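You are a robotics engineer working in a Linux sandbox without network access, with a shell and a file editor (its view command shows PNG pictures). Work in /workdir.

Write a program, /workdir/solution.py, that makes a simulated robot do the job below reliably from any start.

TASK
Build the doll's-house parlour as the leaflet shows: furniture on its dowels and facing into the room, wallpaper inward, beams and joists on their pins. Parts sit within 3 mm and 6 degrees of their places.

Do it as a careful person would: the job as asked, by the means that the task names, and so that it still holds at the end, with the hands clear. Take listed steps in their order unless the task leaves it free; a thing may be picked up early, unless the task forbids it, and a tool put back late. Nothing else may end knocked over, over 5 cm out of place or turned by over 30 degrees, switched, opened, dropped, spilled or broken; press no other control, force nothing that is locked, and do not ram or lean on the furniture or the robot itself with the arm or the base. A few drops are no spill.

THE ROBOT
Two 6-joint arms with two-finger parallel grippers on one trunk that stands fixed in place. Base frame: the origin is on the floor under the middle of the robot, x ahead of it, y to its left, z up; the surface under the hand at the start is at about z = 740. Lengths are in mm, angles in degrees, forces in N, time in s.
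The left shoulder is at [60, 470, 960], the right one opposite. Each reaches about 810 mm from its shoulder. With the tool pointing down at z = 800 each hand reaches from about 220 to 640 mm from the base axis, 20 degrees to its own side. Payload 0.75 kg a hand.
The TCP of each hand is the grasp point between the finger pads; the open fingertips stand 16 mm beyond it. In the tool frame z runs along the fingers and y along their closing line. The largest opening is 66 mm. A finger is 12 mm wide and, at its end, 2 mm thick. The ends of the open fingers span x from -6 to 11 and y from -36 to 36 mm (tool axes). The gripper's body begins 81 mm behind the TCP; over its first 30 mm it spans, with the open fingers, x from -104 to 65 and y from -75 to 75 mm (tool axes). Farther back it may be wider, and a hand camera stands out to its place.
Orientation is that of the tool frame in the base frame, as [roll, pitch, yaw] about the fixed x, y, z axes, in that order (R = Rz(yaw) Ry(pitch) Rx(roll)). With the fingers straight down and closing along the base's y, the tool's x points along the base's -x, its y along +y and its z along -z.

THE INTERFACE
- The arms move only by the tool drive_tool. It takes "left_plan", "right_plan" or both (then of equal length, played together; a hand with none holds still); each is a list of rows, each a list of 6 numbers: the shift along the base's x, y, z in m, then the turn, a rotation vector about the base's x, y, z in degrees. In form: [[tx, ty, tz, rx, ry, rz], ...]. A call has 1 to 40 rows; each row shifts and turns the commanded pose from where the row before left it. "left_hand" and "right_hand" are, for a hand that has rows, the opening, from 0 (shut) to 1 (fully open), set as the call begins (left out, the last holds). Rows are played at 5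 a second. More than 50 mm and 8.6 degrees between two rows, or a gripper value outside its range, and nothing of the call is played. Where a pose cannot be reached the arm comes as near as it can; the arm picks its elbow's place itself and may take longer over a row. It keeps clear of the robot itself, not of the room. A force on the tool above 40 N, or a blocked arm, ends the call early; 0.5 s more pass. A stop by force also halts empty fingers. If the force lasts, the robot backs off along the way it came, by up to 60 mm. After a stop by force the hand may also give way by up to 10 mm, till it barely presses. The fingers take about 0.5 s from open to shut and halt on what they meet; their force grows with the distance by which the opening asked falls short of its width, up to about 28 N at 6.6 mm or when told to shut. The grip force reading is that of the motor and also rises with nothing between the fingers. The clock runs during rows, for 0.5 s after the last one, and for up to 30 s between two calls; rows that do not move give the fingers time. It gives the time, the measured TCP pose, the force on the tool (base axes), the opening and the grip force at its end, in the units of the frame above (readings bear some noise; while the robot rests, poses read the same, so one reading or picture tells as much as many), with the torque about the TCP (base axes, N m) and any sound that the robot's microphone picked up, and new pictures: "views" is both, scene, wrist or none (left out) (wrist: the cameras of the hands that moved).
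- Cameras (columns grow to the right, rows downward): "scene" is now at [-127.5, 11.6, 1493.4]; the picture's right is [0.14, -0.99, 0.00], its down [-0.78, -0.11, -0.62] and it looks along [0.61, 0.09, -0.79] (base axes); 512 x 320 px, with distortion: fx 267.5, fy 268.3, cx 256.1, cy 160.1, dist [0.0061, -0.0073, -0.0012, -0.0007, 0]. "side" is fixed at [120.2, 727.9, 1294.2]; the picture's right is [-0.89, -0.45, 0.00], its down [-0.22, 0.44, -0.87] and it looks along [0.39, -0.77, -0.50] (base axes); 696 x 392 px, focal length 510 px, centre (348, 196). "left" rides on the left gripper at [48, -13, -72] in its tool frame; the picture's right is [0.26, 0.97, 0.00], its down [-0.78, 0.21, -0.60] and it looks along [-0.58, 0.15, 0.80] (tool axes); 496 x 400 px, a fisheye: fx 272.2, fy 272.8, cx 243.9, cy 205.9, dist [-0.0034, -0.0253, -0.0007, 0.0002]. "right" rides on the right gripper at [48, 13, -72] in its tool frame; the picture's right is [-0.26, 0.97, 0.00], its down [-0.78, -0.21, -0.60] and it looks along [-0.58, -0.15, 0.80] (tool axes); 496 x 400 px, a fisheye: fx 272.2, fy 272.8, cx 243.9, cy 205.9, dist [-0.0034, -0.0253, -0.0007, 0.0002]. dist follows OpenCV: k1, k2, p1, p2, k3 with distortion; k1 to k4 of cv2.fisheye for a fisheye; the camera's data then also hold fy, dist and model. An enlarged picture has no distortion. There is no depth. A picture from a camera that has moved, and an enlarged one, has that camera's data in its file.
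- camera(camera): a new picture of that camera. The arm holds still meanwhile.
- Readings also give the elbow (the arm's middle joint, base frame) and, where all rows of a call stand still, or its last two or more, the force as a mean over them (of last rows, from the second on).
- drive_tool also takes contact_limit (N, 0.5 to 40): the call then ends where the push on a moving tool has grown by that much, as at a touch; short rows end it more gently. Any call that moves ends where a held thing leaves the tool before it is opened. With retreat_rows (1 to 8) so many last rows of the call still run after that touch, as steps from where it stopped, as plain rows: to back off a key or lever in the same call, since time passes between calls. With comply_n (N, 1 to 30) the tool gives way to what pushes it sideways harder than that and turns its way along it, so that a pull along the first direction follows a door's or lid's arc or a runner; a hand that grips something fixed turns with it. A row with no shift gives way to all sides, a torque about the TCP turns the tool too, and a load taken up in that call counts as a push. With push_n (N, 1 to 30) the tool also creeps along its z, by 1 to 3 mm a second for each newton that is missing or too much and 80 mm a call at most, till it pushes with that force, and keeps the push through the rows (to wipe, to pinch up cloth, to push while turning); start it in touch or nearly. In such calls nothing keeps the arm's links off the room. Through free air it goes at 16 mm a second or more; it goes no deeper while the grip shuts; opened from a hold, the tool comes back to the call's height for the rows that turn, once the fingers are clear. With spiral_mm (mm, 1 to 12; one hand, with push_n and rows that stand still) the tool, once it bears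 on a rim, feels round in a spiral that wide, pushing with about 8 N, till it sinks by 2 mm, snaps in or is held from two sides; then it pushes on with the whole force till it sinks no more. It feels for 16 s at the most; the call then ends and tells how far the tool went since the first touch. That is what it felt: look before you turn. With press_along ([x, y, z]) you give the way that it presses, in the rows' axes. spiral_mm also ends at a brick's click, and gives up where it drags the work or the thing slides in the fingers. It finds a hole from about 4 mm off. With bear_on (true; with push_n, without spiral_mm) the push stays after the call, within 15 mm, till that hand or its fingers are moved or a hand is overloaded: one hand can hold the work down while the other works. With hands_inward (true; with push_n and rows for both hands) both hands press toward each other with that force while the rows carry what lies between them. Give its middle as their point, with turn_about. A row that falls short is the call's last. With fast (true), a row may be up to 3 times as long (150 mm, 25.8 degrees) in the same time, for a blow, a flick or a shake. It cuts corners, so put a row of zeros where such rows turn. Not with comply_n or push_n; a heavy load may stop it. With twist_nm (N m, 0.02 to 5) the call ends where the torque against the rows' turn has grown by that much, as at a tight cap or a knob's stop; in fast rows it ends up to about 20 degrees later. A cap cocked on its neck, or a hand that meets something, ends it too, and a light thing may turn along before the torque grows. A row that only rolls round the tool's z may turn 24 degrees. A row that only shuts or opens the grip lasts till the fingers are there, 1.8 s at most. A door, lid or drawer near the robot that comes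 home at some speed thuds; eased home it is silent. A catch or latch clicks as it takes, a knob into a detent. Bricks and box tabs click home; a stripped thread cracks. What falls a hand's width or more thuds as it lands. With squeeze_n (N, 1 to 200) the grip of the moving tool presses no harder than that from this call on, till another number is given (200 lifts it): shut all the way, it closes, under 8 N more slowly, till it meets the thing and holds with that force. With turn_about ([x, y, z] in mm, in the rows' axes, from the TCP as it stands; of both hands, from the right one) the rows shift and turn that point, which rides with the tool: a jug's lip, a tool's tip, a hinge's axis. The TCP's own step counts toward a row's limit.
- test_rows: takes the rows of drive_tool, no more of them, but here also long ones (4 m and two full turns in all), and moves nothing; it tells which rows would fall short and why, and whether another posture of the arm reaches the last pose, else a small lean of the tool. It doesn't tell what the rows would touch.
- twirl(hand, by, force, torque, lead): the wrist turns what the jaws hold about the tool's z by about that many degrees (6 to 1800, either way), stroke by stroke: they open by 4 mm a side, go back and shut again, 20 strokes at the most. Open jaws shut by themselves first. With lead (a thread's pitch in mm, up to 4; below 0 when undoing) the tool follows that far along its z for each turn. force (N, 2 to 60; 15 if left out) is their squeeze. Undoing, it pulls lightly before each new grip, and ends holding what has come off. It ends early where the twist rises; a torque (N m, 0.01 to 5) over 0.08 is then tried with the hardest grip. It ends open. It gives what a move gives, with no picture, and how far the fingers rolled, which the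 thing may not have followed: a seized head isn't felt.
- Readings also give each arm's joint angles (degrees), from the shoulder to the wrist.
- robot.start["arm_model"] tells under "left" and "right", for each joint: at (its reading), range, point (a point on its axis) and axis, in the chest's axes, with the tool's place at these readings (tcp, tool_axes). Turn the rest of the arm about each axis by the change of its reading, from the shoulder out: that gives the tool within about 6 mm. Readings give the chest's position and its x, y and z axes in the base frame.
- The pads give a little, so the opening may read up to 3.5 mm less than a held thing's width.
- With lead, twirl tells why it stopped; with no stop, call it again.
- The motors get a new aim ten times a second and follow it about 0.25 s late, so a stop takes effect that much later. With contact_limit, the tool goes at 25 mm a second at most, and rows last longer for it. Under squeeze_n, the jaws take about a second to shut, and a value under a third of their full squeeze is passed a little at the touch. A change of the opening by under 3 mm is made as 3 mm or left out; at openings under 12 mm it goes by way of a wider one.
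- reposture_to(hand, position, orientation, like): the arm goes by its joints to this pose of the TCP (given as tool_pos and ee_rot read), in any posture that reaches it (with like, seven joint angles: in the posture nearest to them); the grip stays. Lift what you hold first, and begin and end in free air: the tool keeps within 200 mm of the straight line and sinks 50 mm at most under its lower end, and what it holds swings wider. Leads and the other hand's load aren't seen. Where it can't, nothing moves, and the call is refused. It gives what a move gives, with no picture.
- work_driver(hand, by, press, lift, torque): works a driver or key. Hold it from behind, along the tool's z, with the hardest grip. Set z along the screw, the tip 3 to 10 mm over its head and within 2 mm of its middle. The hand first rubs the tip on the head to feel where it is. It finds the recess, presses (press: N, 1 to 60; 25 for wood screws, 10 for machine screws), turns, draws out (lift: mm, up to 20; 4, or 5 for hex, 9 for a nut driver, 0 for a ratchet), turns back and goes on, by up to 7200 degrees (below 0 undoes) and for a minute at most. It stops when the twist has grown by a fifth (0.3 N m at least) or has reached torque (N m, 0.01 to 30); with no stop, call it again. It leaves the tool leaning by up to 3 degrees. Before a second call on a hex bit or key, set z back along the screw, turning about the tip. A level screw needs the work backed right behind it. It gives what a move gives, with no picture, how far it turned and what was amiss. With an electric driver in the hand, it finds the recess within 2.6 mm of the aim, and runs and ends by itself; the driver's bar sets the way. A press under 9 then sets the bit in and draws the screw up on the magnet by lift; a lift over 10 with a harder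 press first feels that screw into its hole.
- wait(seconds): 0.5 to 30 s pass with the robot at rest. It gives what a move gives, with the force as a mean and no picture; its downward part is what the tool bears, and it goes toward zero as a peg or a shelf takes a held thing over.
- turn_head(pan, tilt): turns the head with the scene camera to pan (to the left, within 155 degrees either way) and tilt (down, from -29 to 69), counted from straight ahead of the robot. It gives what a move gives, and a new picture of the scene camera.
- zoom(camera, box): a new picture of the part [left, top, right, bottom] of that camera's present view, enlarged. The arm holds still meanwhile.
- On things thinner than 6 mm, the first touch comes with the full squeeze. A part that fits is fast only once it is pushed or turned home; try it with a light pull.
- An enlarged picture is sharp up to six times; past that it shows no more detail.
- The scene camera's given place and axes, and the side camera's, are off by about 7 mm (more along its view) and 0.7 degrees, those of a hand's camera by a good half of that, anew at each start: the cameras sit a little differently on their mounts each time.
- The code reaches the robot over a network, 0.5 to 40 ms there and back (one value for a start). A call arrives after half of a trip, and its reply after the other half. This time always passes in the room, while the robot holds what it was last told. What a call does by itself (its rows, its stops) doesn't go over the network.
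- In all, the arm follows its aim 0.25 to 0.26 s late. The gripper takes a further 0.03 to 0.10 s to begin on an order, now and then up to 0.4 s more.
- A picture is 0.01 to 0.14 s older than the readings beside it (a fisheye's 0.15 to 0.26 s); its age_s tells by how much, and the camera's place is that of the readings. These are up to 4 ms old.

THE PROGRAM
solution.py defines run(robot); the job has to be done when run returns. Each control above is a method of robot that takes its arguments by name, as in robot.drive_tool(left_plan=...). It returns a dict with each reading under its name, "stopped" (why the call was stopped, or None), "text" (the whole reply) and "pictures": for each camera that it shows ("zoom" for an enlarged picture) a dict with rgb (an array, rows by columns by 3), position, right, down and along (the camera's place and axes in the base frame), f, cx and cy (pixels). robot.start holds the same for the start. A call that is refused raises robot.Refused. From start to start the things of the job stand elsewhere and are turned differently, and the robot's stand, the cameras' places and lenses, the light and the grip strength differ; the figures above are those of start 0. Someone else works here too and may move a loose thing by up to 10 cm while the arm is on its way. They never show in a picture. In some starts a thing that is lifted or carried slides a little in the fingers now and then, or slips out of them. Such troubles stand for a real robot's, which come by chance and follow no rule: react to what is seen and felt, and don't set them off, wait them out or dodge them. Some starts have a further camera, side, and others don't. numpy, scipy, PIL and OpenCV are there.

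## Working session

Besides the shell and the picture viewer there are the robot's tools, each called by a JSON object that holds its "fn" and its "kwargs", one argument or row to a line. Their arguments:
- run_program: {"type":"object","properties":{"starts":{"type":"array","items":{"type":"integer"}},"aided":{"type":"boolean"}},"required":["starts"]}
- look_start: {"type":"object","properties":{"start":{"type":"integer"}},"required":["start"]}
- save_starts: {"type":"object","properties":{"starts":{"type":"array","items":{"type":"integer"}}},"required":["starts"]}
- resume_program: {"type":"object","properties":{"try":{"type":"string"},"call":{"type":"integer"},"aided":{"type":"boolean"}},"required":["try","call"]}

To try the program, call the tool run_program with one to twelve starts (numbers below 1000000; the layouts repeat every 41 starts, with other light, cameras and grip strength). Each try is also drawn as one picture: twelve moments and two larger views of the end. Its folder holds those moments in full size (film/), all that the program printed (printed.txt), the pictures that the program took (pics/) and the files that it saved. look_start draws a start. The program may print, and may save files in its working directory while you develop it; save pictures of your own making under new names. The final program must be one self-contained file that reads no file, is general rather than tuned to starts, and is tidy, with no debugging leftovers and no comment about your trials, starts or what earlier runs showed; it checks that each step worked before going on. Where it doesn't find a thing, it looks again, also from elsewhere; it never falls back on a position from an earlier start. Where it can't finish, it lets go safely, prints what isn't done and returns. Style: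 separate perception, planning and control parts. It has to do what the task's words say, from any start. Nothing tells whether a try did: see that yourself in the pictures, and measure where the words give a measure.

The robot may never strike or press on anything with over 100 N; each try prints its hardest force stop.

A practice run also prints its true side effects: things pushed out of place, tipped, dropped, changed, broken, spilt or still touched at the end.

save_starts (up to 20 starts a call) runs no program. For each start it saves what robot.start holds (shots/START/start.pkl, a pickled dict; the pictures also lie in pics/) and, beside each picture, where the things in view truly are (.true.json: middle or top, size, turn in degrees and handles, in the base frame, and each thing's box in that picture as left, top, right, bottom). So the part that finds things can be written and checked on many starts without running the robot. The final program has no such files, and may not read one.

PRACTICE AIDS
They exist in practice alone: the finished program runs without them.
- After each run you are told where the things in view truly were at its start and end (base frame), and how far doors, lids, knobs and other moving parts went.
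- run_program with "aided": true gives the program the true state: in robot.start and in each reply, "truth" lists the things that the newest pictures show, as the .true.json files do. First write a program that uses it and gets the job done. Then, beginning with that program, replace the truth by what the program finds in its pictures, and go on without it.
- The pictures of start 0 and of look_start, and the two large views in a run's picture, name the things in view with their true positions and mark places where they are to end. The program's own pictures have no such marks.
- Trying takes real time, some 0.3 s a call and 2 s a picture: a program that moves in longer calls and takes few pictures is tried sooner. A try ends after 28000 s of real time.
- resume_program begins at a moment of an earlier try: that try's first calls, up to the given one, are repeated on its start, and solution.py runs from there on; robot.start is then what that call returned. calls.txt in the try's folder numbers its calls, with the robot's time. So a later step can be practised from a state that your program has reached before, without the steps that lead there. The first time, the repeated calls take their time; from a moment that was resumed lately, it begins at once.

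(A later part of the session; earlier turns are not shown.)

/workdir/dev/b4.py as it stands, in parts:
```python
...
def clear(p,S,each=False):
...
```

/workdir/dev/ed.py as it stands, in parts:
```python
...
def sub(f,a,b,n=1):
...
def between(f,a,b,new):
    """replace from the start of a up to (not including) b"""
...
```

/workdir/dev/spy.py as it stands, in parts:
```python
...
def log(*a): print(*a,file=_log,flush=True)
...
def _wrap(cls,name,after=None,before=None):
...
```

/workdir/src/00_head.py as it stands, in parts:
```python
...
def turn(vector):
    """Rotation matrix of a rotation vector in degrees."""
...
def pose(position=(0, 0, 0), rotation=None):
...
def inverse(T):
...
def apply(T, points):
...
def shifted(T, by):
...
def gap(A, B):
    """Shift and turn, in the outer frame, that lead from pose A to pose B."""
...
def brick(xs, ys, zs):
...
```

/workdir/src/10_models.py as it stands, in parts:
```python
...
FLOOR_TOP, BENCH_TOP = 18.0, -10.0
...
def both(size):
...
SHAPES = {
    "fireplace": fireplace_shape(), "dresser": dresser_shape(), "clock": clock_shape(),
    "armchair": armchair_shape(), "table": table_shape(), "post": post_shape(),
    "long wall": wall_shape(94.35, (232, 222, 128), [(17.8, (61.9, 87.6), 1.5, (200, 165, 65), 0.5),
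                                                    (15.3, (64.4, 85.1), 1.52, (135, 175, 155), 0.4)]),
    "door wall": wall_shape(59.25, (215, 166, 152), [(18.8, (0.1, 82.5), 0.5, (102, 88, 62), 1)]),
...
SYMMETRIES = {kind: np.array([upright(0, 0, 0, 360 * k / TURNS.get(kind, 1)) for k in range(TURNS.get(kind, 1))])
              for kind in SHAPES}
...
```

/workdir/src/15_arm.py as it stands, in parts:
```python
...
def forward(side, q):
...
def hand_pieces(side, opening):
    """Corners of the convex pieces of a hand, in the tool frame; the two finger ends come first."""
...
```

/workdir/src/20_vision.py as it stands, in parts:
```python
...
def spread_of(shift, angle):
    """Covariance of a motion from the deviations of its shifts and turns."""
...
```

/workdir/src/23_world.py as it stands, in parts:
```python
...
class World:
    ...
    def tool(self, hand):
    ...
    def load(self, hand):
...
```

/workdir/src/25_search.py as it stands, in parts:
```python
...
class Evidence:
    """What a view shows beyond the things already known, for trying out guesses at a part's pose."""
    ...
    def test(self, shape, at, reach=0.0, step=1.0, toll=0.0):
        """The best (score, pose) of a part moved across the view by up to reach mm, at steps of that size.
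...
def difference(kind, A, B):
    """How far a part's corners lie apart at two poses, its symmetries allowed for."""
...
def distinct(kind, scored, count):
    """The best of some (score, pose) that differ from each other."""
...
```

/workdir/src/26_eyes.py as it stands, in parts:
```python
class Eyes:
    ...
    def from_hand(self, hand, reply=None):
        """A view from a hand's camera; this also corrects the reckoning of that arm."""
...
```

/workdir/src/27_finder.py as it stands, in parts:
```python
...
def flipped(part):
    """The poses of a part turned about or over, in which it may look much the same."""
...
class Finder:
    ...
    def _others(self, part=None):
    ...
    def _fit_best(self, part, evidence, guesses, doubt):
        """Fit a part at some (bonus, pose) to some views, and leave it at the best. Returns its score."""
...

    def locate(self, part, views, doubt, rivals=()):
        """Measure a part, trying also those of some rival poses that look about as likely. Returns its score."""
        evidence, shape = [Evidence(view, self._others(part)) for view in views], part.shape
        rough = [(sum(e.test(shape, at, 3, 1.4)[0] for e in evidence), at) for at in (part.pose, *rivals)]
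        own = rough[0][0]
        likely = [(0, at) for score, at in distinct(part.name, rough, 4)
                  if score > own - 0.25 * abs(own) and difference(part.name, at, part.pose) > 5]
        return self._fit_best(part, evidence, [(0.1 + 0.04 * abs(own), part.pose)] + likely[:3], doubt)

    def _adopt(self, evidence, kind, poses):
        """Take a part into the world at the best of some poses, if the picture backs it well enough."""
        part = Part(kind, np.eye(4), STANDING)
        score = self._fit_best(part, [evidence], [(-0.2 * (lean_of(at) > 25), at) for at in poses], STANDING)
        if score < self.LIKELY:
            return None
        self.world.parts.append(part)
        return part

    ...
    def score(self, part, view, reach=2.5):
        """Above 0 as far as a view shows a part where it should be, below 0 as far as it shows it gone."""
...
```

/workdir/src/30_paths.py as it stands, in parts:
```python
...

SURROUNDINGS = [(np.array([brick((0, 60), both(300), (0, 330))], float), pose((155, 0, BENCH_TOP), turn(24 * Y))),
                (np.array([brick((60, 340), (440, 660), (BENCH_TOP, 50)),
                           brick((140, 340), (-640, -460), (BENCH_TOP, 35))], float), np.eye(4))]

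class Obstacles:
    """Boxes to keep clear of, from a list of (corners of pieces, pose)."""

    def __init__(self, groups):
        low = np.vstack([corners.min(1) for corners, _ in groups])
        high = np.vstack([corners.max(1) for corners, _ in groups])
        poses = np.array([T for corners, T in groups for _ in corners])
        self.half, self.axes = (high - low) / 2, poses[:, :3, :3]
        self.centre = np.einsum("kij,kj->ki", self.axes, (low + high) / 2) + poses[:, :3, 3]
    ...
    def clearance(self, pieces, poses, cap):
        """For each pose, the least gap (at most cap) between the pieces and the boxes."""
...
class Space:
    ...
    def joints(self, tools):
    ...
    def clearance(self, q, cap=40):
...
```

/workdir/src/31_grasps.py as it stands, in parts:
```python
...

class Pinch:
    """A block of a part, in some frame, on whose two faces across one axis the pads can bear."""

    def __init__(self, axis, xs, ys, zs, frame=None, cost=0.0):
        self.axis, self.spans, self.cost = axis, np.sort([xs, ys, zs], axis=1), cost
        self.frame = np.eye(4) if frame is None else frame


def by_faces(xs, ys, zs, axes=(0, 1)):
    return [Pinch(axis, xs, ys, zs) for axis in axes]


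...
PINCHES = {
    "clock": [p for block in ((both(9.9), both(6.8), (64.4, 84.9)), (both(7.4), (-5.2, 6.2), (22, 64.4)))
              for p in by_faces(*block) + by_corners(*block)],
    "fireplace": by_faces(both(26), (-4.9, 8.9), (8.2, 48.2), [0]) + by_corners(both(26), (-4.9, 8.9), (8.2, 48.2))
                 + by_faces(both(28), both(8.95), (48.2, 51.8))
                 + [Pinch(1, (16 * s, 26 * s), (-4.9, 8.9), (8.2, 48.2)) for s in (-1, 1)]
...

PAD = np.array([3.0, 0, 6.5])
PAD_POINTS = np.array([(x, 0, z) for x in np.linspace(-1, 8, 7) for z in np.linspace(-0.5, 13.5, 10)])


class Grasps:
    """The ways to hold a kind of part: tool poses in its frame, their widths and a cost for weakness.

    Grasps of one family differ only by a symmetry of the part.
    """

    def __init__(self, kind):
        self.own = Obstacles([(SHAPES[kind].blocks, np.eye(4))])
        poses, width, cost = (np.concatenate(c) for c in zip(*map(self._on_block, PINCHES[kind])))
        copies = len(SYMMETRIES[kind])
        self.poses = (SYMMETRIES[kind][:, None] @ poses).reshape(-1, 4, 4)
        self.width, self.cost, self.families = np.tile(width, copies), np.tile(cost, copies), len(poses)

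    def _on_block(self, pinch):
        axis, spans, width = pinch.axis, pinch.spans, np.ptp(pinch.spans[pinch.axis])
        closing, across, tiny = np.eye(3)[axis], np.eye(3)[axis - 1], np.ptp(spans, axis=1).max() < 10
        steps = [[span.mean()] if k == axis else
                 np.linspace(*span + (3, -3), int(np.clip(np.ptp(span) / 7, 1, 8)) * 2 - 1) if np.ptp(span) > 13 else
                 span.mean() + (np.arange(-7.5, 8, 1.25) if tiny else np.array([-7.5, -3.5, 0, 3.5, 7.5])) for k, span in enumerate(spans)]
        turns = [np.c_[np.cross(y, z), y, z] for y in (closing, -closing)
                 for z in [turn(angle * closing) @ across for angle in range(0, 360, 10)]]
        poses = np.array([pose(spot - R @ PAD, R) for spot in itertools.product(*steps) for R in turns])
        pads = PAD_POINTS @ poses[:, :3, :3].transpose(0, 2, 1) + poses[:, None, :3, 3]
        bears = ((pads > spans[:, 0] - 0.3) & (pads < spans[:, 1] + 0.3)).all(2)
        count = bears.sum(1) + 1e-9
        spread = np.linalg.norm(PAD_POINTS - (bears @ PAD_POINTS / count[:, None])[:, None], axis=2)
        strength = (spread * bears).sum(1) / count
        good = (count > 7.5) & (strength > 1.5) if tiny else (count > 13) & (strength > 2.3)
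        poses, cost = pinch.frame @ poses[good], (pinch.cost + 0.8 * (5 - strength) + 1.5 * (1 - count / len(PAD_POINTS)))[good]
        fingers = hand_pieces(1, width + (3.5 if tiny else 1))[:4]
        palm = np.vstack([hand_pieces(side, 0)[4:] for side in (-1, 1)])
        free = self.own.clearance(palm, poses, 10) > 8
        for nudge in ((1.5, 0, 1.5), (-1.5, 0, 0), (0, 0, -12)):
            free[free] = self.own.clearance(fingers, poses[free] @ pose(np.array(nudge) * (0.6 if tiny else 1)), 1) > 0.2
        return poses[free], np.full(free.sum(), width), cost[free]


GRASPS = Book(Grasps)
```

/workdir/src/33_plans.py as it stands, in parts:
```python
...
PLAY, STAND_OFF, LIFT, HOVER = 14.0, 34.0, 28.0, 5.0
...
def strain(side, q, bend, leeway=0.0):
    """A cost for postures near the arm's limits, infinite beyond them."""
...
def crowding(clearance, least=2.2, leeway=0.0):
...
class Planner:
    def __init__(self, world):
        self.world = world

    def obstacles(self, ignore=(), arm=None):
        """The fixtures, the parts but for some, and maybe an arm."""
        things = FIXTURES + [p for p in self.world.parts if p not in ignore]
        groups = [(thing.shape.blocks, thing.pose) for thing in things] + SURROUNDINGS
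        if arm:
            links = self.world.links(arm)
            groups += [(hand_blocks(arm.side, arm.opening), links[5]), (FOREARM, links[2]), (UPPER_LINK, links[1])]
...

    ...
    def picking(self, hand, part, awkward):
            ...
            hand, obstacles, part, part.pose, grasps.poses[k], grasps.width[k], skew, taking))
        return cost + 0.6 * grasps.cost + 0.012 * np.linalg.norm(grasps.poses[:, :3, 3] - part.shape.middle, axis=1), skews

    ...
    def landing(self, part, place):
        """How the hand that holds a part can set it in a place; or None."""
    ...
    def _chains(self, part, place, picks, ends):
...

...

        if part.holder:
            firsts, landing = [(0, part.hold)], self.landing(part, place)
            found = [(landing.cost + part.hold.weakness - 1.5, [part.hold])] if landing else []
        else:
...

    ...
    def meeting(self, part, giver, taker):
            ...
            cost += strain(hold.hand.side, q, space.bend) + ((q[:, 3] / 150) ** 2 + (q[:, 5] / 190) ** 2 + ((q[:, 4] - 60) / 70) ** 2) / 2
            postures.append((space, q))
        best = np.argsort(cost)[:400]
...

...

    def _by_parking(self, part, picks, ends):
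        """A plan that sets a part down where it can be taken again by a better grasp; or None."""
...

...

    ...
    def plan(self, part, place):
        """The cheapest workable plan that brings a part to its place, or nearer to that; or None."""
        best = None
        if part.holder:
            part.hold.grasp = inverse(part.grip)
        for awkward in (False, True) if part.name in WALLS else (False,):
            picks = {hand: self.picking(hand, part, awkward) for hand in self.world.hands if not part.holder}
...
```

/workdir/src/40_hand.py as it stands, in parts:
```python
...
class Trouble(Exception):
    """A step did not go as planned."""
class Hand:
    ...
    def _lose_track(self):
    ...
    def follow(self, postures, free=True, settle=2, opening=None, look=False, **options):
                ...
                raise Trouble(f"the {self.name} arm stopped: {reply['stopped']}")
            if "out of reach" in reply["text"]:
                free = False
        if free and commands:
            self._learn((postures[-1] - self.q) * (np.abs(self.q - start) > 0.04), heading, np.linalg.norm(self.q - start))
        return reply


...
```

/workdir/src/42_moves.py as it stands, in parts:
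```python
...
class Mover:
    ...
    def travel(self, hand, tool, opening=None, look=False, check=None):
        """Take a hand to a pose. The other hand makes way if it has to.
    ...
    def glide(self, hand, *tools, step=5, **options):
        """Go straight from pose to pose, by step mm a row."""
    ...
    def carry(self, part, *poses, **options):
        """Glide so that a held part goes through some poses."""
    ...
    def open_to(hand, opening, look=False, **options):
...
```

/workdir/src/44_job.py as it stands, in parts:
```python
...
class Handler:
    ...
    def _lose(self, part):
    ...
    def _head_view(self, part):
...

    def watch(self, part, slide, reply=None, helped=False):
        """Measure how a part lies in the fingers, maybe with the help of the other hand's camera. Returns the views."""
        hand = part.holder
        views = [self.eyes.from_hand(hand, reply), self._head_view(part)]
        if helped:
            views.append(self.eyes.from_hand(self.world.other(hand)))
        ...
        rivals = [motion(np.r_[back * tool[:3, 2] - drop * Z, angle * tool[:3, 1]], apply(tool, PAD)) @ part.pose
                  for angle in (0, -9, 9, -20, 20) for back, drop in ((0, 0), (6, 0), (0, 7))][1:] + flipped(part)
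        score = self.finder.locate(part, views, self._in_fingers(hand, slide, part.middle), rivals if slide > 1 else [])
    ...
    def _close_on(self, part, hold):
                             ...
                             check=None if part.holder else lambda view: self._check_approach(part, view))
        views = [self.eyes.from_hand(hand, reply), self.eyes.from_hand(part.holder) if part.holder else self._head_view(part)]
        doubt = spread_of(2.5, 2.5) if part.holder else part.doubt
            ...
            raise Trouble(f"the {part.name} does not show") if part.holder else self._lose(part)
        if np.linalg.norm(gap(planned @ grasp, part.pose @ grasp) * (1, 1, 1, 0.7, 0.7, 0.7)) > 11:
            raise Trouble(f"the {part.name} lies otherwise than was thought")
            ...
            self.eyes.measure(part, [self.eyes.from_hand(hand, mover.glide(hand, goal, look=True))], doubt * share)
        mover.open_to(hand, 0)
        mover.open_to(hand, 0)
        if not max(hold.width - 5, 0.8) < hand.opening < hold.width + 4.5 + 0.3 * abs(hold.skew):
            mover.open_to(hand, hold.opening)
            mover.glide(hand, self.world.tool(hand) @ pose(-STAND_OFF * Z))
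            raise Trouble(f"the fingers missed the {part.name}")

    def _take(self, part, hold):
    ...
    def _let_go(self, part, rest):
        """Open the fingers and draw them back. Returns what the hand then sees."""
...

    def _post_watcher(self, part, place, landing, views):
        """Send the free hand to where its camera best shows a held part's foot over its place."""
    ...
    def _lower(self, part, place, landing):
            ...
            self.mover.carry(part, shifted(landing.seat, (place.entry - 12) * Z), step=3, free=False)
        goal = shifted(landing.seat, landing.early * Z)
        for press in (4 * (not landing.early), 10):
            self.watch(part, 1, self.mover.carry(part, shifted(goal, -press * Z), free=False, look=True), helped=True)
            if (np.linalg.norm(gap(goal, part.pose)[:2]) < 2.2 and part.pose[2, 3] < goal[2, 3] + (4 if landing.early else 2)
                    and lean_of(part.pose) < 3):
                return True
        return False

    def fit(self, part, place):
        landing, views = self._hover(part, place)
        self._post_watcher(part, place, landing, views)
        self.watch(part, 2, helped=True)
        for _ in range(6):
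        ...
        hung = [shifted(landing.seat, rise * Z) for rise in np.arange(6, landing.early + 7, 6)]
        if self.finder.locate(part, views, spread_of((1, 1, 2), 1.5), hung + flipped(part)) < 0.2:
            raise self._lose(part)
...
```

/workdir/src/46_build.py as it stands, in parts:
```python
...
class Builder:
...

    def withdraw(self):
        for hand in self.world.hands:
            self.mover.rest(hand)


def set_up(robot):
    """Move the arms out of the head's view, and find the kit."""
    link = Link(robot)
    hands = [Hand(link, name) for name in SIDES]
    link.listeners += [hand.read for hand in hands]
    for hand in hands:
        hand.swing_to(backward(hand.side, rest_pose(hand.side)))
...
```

View /workdir/v/a.png

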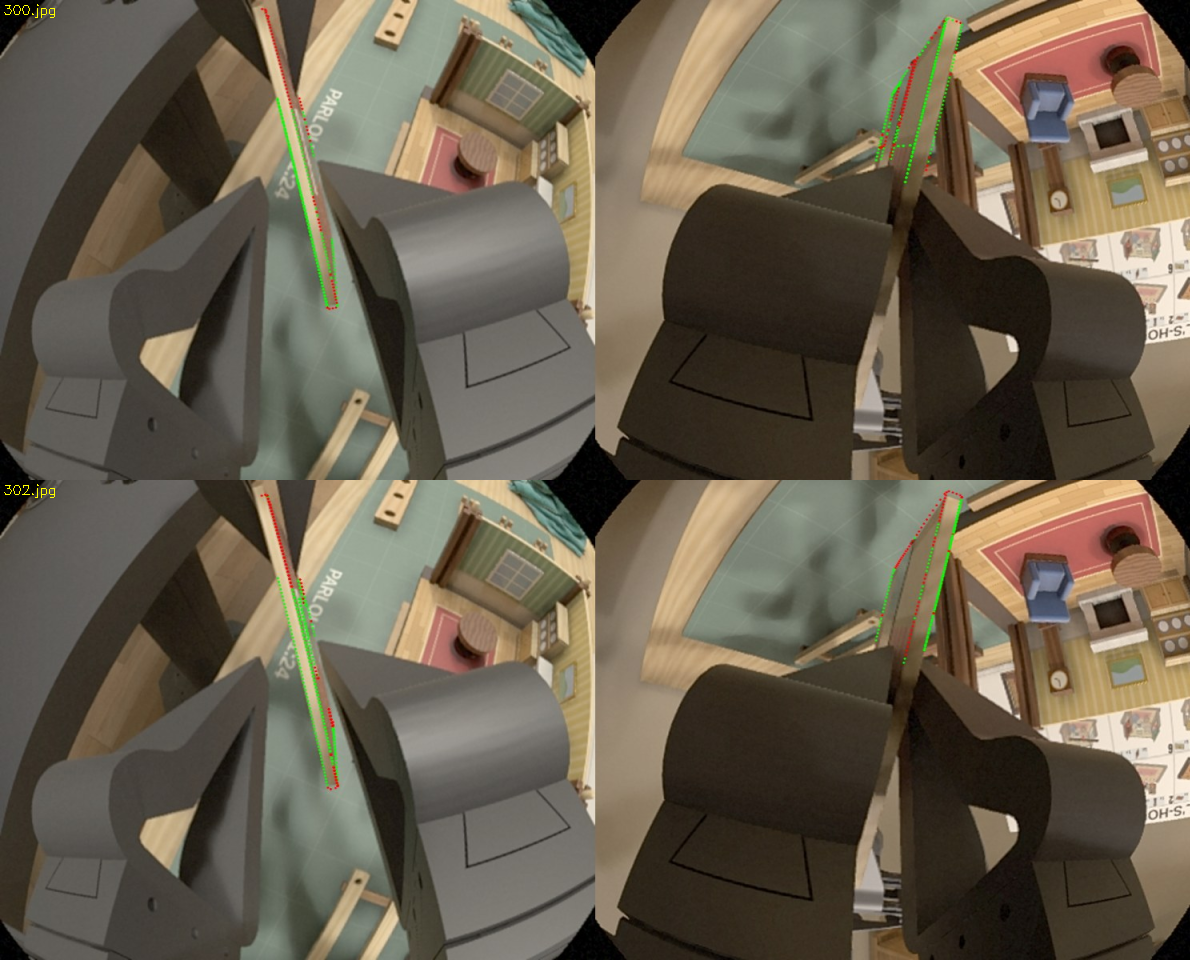

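```bash
cd /workdir && cat > dev/e7.py <<'E'
from ed import *
# body and room
between('src/30_paths.py','SURROUNDINGS =','class Obstacles','''SURROUNDINGS = [(np.array([brick((0, 60), (-310, 345), (0, 330))], float), pose((155, 0, BENCH_TOP), turn(24 * Y))),
                (np.array([brick((40, 340), (425, 660), (BENCH_TOP, 50)), brick((140, 340), (-640, -460), (BENCH_TOP, 35)),
                           brick((-700, 600), (-760, -650), (-100, 900))], float), np.eye(4))]
TRUNK = np.array([brick((-100, 180), both(600), (600, 842))]
                 + [brick((-100, 150), side * 470 + both(55), (600, 1015)) for side in (-1, 1)], float)


''')
sub('src/33_plans.py','''for thing in things] + SURROUNDINGS
''','''for thing in things] + SURROUNDINGS
        groups.append((TRUNK, inverse(self.world.reckoning.kit)))
''')
# taboo
sub('src/33_plans.py','''        self.world = world

    def obstacles''','''        self.world, self.failures = world, {hand: [] for hand in world.hands}

    def _wariness(self, hand, tools):
        """A cost for tool poses like those at which a hand has failed before."""
        return sum(5 * np.exp(-np.linalg.norm((tools - failed)[:, :3] * (0, 40, 60, 1), axis=(1, 2)) / 25)
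                   for failed in self.failures[hand])

    def obstacles''')
sub('src/33_plans.py','''        return cost + 0.6 * grasps.cost + 0.012''','''        cost += self._wariness(hand, part.pose @ grasps.poses)
        return cost + 0.6 * grasps.cost + 0.012''')
sub('src/33_plans.py','''            postures.append((space, q))''','''            cost += self._wariness(hold.hand, poses @ hold.grasp)
            postures.append((space, q))''')
# weakness
between('src/31_grasps.py','class Pinch','def by_faces','''PAD = np.array([3.0, 0, 6.5])
PAD_POINTS = np.array([(x, 0, z) for x in np.linspace(-1, 8, 7) for z in np.linspace(-0.5, 13.5, 10)])


class Pinch:
    """A block of a part, in some frame, on whose two faces across one axis the pads can bear."""

    def __init__(self, axis, xs, ys, zs, frame=None, cost=0.0):
        self.axis, self.spans, self.cost = axis, np.sort([xs, ys, zs], axis=1), cost
        self.frame = np.eye(4) if frame is None else frame
        self.width, self.tiny = np.ptp(self.spans[axis]), np.ptp(self.spans, axis=1).max() < 10

    def weakness(self, tools):
        """For tool poses in the part's frame: a cost for how little of the pads bears, infinite if it is too little."""
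        tools, margin = inverse(self.frame) @ tools, 0.3 + 3 * np.eye(3)[self.axis]
        pads = PAD_POINTS @ tools[:, :3, :3].transpose(0, 2, 1) + tools[:, None, :3, 3]
        bears = ((pads > self.spans[:, 0] - margin) & (pads < self.spans[:, 1] + margin)).all(2)
        count = bears.sum(1) + 1e-9
        spread = np.linalg.norm(PAD_POINTS - (bears @ PAD_POINTS / count[:, None])[:, None], axis=2)
        strength = (spread * bears).sum(1) / count
        good = (count > 7.5) & (strength > 1.5) if self.tiny else (count > 13) & (strength > 2.3)
        return np.where(good & (np.abs(tools[:, self.axis, 1]) > 0.97),
                        self.cost + 0.8 * (5 - strength) + 1.5 * (1 - count / len(PAD_POINTS)), np.inf)


''')
between('src/31_grasps.py','''PAD = np.array([3.0, 0, 6.5])
PAD_POINTS = np.array([(x, 0, z) for x in np.linspace(-1, 8, 7) for z in np.linspace(-0.5, 13.5, 10)])


class Grasps''','class Grasps','''
def weakness_of(kind, tools, width):
    """A cost for each of some grasps of one width, which allows for the part sliding down a little."""
    def least(poses):
        return np.min([pinch.weakness(turned @ poses) for pinch in PINCHES[kind] if abs(pinch.width - width) < 4.5
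                       for turned in (SYMMETRIES[kind] if len(tools) == 1 else [np.eye(4)])], 0).clip(max=9)

    return 0.7 * least(tools) + 0.2 * least(pose(5 * Z) @ tools) + 0.1 * least(pose(10 * Z) @ tools)


''')
between('src/31_grasps.py','    def _on_block','GRASPS = Book','''    def _on_block(self, pinch):
        axis, width, tiny = pinch.axis, pinch.width, pinch.tiny
        closing, across = np.eye(3)[axis], np.eye(3)[axis - 1]
        offsets = np.arange(-7.5, 8, 1.25) if tiny else np.array([-7.5, -3.5, 0, 3.5, 7.5])
        steps = [[span.mean()] if k == axis else span.mean() + offsets if np.ptp(span) <= 13 else
                 np.linspace(*span + (3, -3), int(np.clip(np.ptp(span) / 7, 1, 8)) * 2 - 1) for k, span in enumerate(pinch.spans)]
        turns = [np.c_[np.cross(y, z), y, z] for y in (closing, -closing)
                 for z in [turn(angle * closing) @ across for angle in range(0, 360, 10)]]
        poses = pinch.frame @ np.array([pose(spot - R @ PAD, R) for spot in itertools.product(*steps) for R in turns])
        poses = poses[np.isfinite(pinch.weakness(poses))]
        fingers = hand_pieces(1, width + (3.5 if tiny else 1))[:4]
        palm = np.vstack([hand_pieces(side, 0)[4:] for side in (-1, 1)])
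        free = self.own.clearance(palm, poses, 10) > 8
        for nudge in ((1.5, 0, 1.5), (-1.5, 0, 0), (0, 0, -12)):
            free[free] = self.own.clearance(fingers, poses[free] @ pose(np.array(nudge) * (0.6 if tiny else 1)), 1) > 0.2
        return poses[free], np.full(free.sum(), width), weakness_of(self.kind, poses[free], width)


''')
sub('src/31_grasps.py','''        self.own = Obstacles([(SHAPES[kind].blocks, np.eye(4))])''','''        self.kind, self.own = kind, Obstacles([(SHAPES[kind].blocks, np.eye(4))])''')
between('src/33_plans.py','''        best = None
        if part.holder:''','''        for awkward in''','''        best, any_end = None, False
        if part.holder:
            part.hold.grasp = inverse(part.grip)
            part.hold.weakness = weakness_of(part.name, part.hold.grasp[None], part.hold.width)[0]
''')
sub('src/33_plans.py','''            firsts, landing = [(0, part.hold)], self.landing(part, place)''','''            firsts, landing = [(part.hold.weakness / 2, part.hold)], self.landing(part, place)''')
# out of reach
sub('src/40_hand.py','''            if "out of reach" in reply["text"]:
                free = False
''','''            if "out of reach" in reply["text"]:
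                free, miss = False, gap(self.read_tool, forward(self.side, postures[-1] if commands else self.q))
                self._lose_track()
                if np.linalg.norm(miss) > 8:
                    raise Trouble(f"the {self.name} arm fell short")
''')
# flips
sub('src/44_job.py','''for angle in (0, -9, 9, -20, 20) for back, drop in ((0, 0), (6, 0), (0, 7))][1:] + flipped(part)''','''for angle in (0, -8, 8, -17, 17, -28, 28) for back, drop in ((0, 0), (6, 0), (0, 5), (0, 10))][1:]''')
between('src/44_job.py','''        views = [self.eyes.from_hand(hand, reply), self.eyes.from_hand(part.holder)''','''        if np.linalg.norm(gap(planned''','''        views = [self.eyes.from_hand(hand, reply)]
        if part.holder:
            doubt = spread_of(2.5, 2.5)
            self.watch(part, 2, extra=views)
        else:
            doubt = part.doubt
            if self.finder.locate(part, views + [self._head_view(part)], doubt, flips=True) < 0.3:
                raise self._lose(part)
''')
sub('src/44_job.py','''    def watch(self, part, slide, reply=None, helped=False):''','''    def watch(self, part, slide, reply=None, helped=False, extra=()):''')
sub('src/44_job.py','''self._head_view(part)]
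        if helped:''','''self._head_view(part), *extra]
        if helped:''')
sub('src/44_job.py','''        mover.open_to(hand, 0)
        mover.open_to(hand, 0)
        if not max(hold.width - 5, 0.8) < hand.opening < hold.width + 4.5 + 0.3 * abs(hold.skew):
            mover.open_to(hand, hold.opening)
            mover.glide(hand, self.world.tool(hand) @ pose(-STAND_OFF * Z))
            raise Trouble(f"the fingers missed the {part.name}")
''','''        if np.linalg.norm(gap(part.pose @ grasp, self.world.tool(hand))[:3]) < 5:
            mover.open_to(hand, 0)
            mover.open_to(hand, 0)
            if max(hold.width - 5, 0.8) < hand.opening < hold.width + 4.5 + 0.3 * abs(hold.skew):
                return
        self.planner.failures[hand].append(part.pose @ hold.grasp)
        mover.open_to(hand, hold.opening)
        mover.glide(hand, self.world.tool(hand) @ pose(-STAND_OFF * Z))
        raise Trouble(f"the fingers missed the {part.name}")
''')
sub('src/44_job.py','''hung + flipped(part)) < 0.2''','''hung, flips=True) < 0.2''')
between('src/27_finder.py','    def locate(','    def _adopt','''    def locate(self, part, views, doubt, rivals=(), flips=False):
        """Measure a part, and return its score.

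        Those of some rival poses that look about as likely are tried too, and so is the part
        turned about or over, if flips are asked for and one of them looks much likelier.
        """
        evidence, shape = [Evidence(view, self._others(part)) for view in views], part.shape

        def rough(poses):
            return [(sum(e.test(shape, at, 3, 1.4)[0] for e in evidence), at) for at in poses]

        own = rough([part.pose])[0][0]
        guesses = [(0.1 + 0.04 * abs(own), part.pose)]
        guesses += [(0, at) for score, at in distinct(part.name, rough(rivals) + [(own, part.pose)], 4)
                    if score > own - 0.25 * abs(own) and difference(part.name, at, part.pose) > 5][:3]
        guesses += [(-0.2 - 0.1 * abs(own), at) for score, at in rough(flipped(part) if flips else []) if score > own + 0.15]
        return self._fit_best(part, evidence, guesses, doubt)

''')
between('src/44_job.py','''        goal = shifted(landing.seat, landing.early * Z)''','    def fit(','''        goal = shifted(landing.seat, landing.early * Z)
        for press in (3 * (not landing.early), 9):
            self.watch(part, 1, self.mover.carry(part, shifted(goal, -press * Z), free=False, look=True), helped=True)
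            miss = gap(goal, part.pose)
            if miss[2] < (4 if landing.early else 2) and difference(part.name, shifted(goal, miss[2] * Z), part.pose) < 6:
                for _ in range(2):
                    if np.linalg.norm(gap(goal, part.pose)[:2]) > 1.5:
                        self.mover.carry(part, shifted(goal, miss[2] * Z), free=False)
                return True
        return False

''')
between('src/46_build.py','    def withdraw','def set_up','''    def withdraw(self):
        """Set down whatever is still held, and take the hands clear."""
        for hand in self.world.hands:
            with contextlib.suppress(Trouble):
                if self.world.load(hand):
                    self.handler.lay_aside(self.world.load(hand))
            with contextlib.suppress(Trouble):
                self.mover.rest(hand)


''')
sub('src/44_job.py','''    def _post_watcher''','''    def lay_aside(self, part):
        """Lower a held part, turned as it is, onto a free spot of the mat."""
        rest = self.planner.free_spot(part)
        if rest is not None:
            self.mover.travel(part.holder, shifted(rest, 15 * Z) @ inverse(part.grip))
            self.mover.carry(part, shifted(rest, -2 * Z), step=4, free=False)
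            self._let_go(part, rest)

    def _post_watcher''')
sub('src/33_plans.py','''    def _by_parking''','''    def free_spot(self, part):
        """The nearest clear pose on the mat for a held part, turned only about the upright; or None."""
        space, turns = self.space(part.holder), [turn(yaw * Z) @ part.pose[:3, :3] for yaw in range(0, 360, 30)]
        poses = np.array([pose((x, y, 0) - (R @ part.shape.middle) * (1, 1, 0) - (part.shape.points @ R[2]).min() * Z, R)
                          for R in turns for x in (-135, -100, -40, 20) for y in range(-360, 361, 40)])
        q = space.joints(pose(15 * Z) @ poses @ inverse(part.grip))
        cost = strain(space.side, q, space.bend) + np.linalg.norm(q - part.holder.q, axis=1) / 50 + crowding(space.clearance(q), 10)
        return poses[cost.argmin()] if np.isfinite(cost.min()) else None

    def _by_parking''')
E
python3 dev/e7.py 2>&1 || (cd dev && python3 e7.py); cat >> dev/spy.py <<'E'
def _w(r,st,s,p,slide,*a,**k):
    d=gap(pose(apply(st,apply(inverse(st),PAD)),st[:3,:3]),pose(apply(p.grip,apply(inverse(st),PAD)),p.grip[:3,:3]))
    if np.linalg.norm(d[:3])>2.5 or np.linalg.norm(d[3:])>4: log('  SLIDE',p.name,'tool axes',d,'down',s.world.tool(p.holder)[2,:3]*-1,'c%d'%_S['calls'])
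_wrap(Handler,'watch',_w,lambda s,p,*a,**k:p.grip)
E
cat dev/p1.py; ls dev/worlds; time OMP_NUM_THREADS=1 python3 dev/p1.py 0,3 2>&1 | cut -c1-170
```

```text
from lib import *
def world_of(s):
    w=fake_world(s);f='/workdir/dev/worlds/%d.pkl'%s
    if os.path.exists(f): w.parts=[Part(k,T,STANDING) for k,T in pickle.load(open(f,'rb'))]
    return w
def hd(h,P): return gdesc(h,P)+(' skew%d'%h.skew if h.skew else '')
if __name__=='__main__':
  only=[a for a in sys.argv[1:] if not a.isdigit()]
  for s in [int(a) for a in sys.argv[1:] if a.isdigit()]:
    w=world_of(s);pl=Planner(w);print('start',s,origin(s)[:2,3],flush=True)
    for step in leaflet_steps():
        for place in step:
            t=time.time();cands=[p for p in w.parts if p.name==place.kind and not p.place][:2];p=cands[0]
            for leg in range(3):
                if only and not any(o in place.kind for o in only): break
                opts=[(pl.plan(p,place),p) for p in cands];ok=[o for o in opts if o[0]]
                if not ok:
                    print(' ',place.kind,'FAIL',[np.isfinite(pl.picking(h,p,True)[0]).sum() for h in w.hands],[np.isfinite(pl._finishing(h,p,place,True)).sum() for h in w.hands],flush=True);break
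                P,p=min(ok,key=lambda o:o[0].cost);ch=P.holds;at=p.pose;cands=[p]
                p.holder=ch[-1].hand;p.grip=inverse(ch[-1].grasp);p.hold=ch[-1];L=pl.landing(p,P.place);p.holder=None
                if P.cost>7 or only or leg: print(' %-11s %.1f'%(place.kind,P.cost),hd(ch[0],at),'|',len(ch),'|',gdesc(ch[-1],L.seat),'e%d s%d l%d'%(L.early,L.skew,L.lean),'' if P.place is place else 'PARK %s lean %d'%(L.seat[:2,3].round(),lean_of(L.seat)),'%.0fs'%(time.time()-t),flush=True)
                if P.place is place: break
                p.pose=L.seat
            p.pose=place.pose;p.place=place;place.part=p
1.pkl
11.pkl
14.pkl
17.pkl
2.pkl
25.pkl
28.pkl
3.pkl
7.pkl
8.pkl
real	0m0.566s
user	0m0.382s
sys	0m0.076s
```

```bash
cd /workdir && git status 2>&1 | head -2; grep -c "TRUNK" src/*.py | grep -v ":0"; (OMP_NUM_THREADS=1 python3 dev/p1.py 0 3 8 2>&1 | cut -c1-170 > /tmp/a.txt & OMP_NUM_THREADS=1 python3 dev/p1.py 2 7 9 2>&1 | cut -c1-170 > /tmp/b.txt; wait); cat /tmp/a.txt /tmp/b.txt
```

```text
bash: line 155: git: command not found
src/30_paths.py:1
src/33_plans.py:1
start 0 [560.  20.]
 fireplace   13.4 r w56 at[ 0  0 42] tilt0 az-44 | 1 | r w56 at[ 0  0 42] tilt0 az103 e0 s0 l0 PARK [-140. -120.] lean 0 3s
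 fireplace   7.1 l w54 at[ 0  2 24] tilt50 az-92 | 1 | l w54 at[ 0  2 24] tilt50 az-15 e0 s0 l0  3s
 dresser     7.1 r w47 at[ 0  4 48] tilt0 az-77 | 1 | r w47 at[ 0  4 48] tilt0 az67 e0 s0 l0 PARK [-140. -120.] lean 0 5s
 dresser     2.3 l w46 at[ 0  4 69] tilt50 az-100 | 1 | l w46 at[ 0  4 69] tilt50 az0 e0 s0 l0  6s
 long wall   16.5 l w4 at[-83   0  97] tilt70 az-90 skew-11 | 1 | l w4 at[-83   0  97] tilt70 az-90 e40 s0 l0  3s
 beam        16.1 r w18 at[76  0  8] tilt0 az-90 | 2 | l w5 at[-36  -1  19] tilt70 az-0 e0 s0 l0  7s
 beam        12.3 r w5 at[36  0 21] tilt30 az0 | 2 | l w10 at[-10   0   5] tilt90 az-0 e0 s0 l0  3s
 joist       11.0 r w13 at[71  0  8] tilt0 az-90 | 2 | l w13 at[8 0 1] tilt50 az0 e0 s0 l0  8s
start 3 [ 460. -130.]
start 8 [460.  20.]
 beam        7.4 r w18 at[25  0  8] tilt50 az90 | 1 | r w18 at[25  0  8] tilt50 az90 e0 s0 l0  4s
 joist       7.0 r w13 at[8 0 8] tilt50 az90 | 1 | r w13 at[8 0 8] tilt50 az-0 e0 s0 l0  7s
start 2 [460. -30.]
 dresser     8.2 r w46 at[ 0 -6 10] tilt20 az-90 | 2 | l w18 at[ 0  0 22] tilt40 az-90 e0 s0 l0  4s
start 7 [610. -30.]
 fireplace   10.4 r w17 at[24  0 27] tilt60 az117 | 1 | r w17 at[24  0 27] tilt60 az54 e0 s0 l0  0s
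 dresser     9.0 r w46 at[ 0  4 46] tilt0 az-118 | 1 | r w46 at[ 0  4 46] tilt0 az160 e0 s0 l0 PARK [-140.  -80.] lean 0 1s
 dresser     4.0 l w47 at[ 0  4 69] tilt70 az-33 | 1 | l w47 at[ 0  4 69] tilt70 az-13 e0 s0 l0  2s
 long wall   29.0 l w4 at[-83   0  97] tilt50 az-91 skew-19 | 2 | r w4 at[79  0 97] tilt80 az90 e40 s19 l23  3s
 beam        15.6 r w5 at[37 -1 21] tilt60 az45 | 1 | r w5 at[37 -1 21] tilt60 az45 e0 s0 l0  2s
 beam        12.3 r w5 at[36  0 21] tilt30 az29 | 2 | l w10 at[-10   0   5] tilt90 az-20 e0 s0 l0  2s
 joist       10.9 r w13 at[32  0  8] tilt60 az89 | 1 | r w13 at[32  0  8] tilt60 az-0 e0 s0 l0  5s
start 9 [610.  20.]
 fireplace   18.6 l w18 at[21  0 46] tilt10 az-63 | 1 | l w18 at[21  0 46] tilt10 az180 e0 s0 l0 PARK [-140.  120.] lean 0 1s
 fireplace   11.1 l w17 at[-24   0  27] tilt60 az36 | 1 | l w17 at[-24   0  27] tilt60 az-54 e0 s0 l0  2s
 dresser     7.5 r w18 at[-8  0 22] tilt10 az-26 | 1 | r w18 at[-8  0 22] tilt10 az80 e0 s0 l0 PARK [-160.  -40.] lean 0 2s
 dresser     2.7 l w47 at[ 0  4 69] tilt80 az-23 | 1 | l w47 at[ 0  4 69] tilt80 az-13 e0 s0 l0  2s
 clock       8.1 r w19 at[ 0  0 43] tilt50 az38 | 1 | r w19 at[ 0  0 43] tilt50 az38 e0 s0 l0  0s
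 long wall   27.4 l w4 at[-83   0  97] tilt60 az-90 skew-19 | 1 | l w4 at[-83   0  97] tilt60 az-90 e40 s-19 l19  3s
 beam        15.3 r w5 at[38 -2 21] tilt60 az45 | 1 | r w5 at[38 -2 21] tilt60 az45 e0 s0 l0  2s
 beam        12.4 r w5 at[38 -2 21] tilt60 az45 | 2 | l w10 at[-10   0   5] tilt90 az-0 e0 s0 l0  2s
 joist       11.0 r w13 at[37  0 12] tilt40 az90 | 2 | l w13 at[8 0 1] tilt50 az0 e0 s0 l0  4s
 joist       8.9 r w13 at[32  0  8] tilt50 az90 | 1 | r w13 at[32  0  8] tilt50 az-0 e0 s0 l0  1s
```

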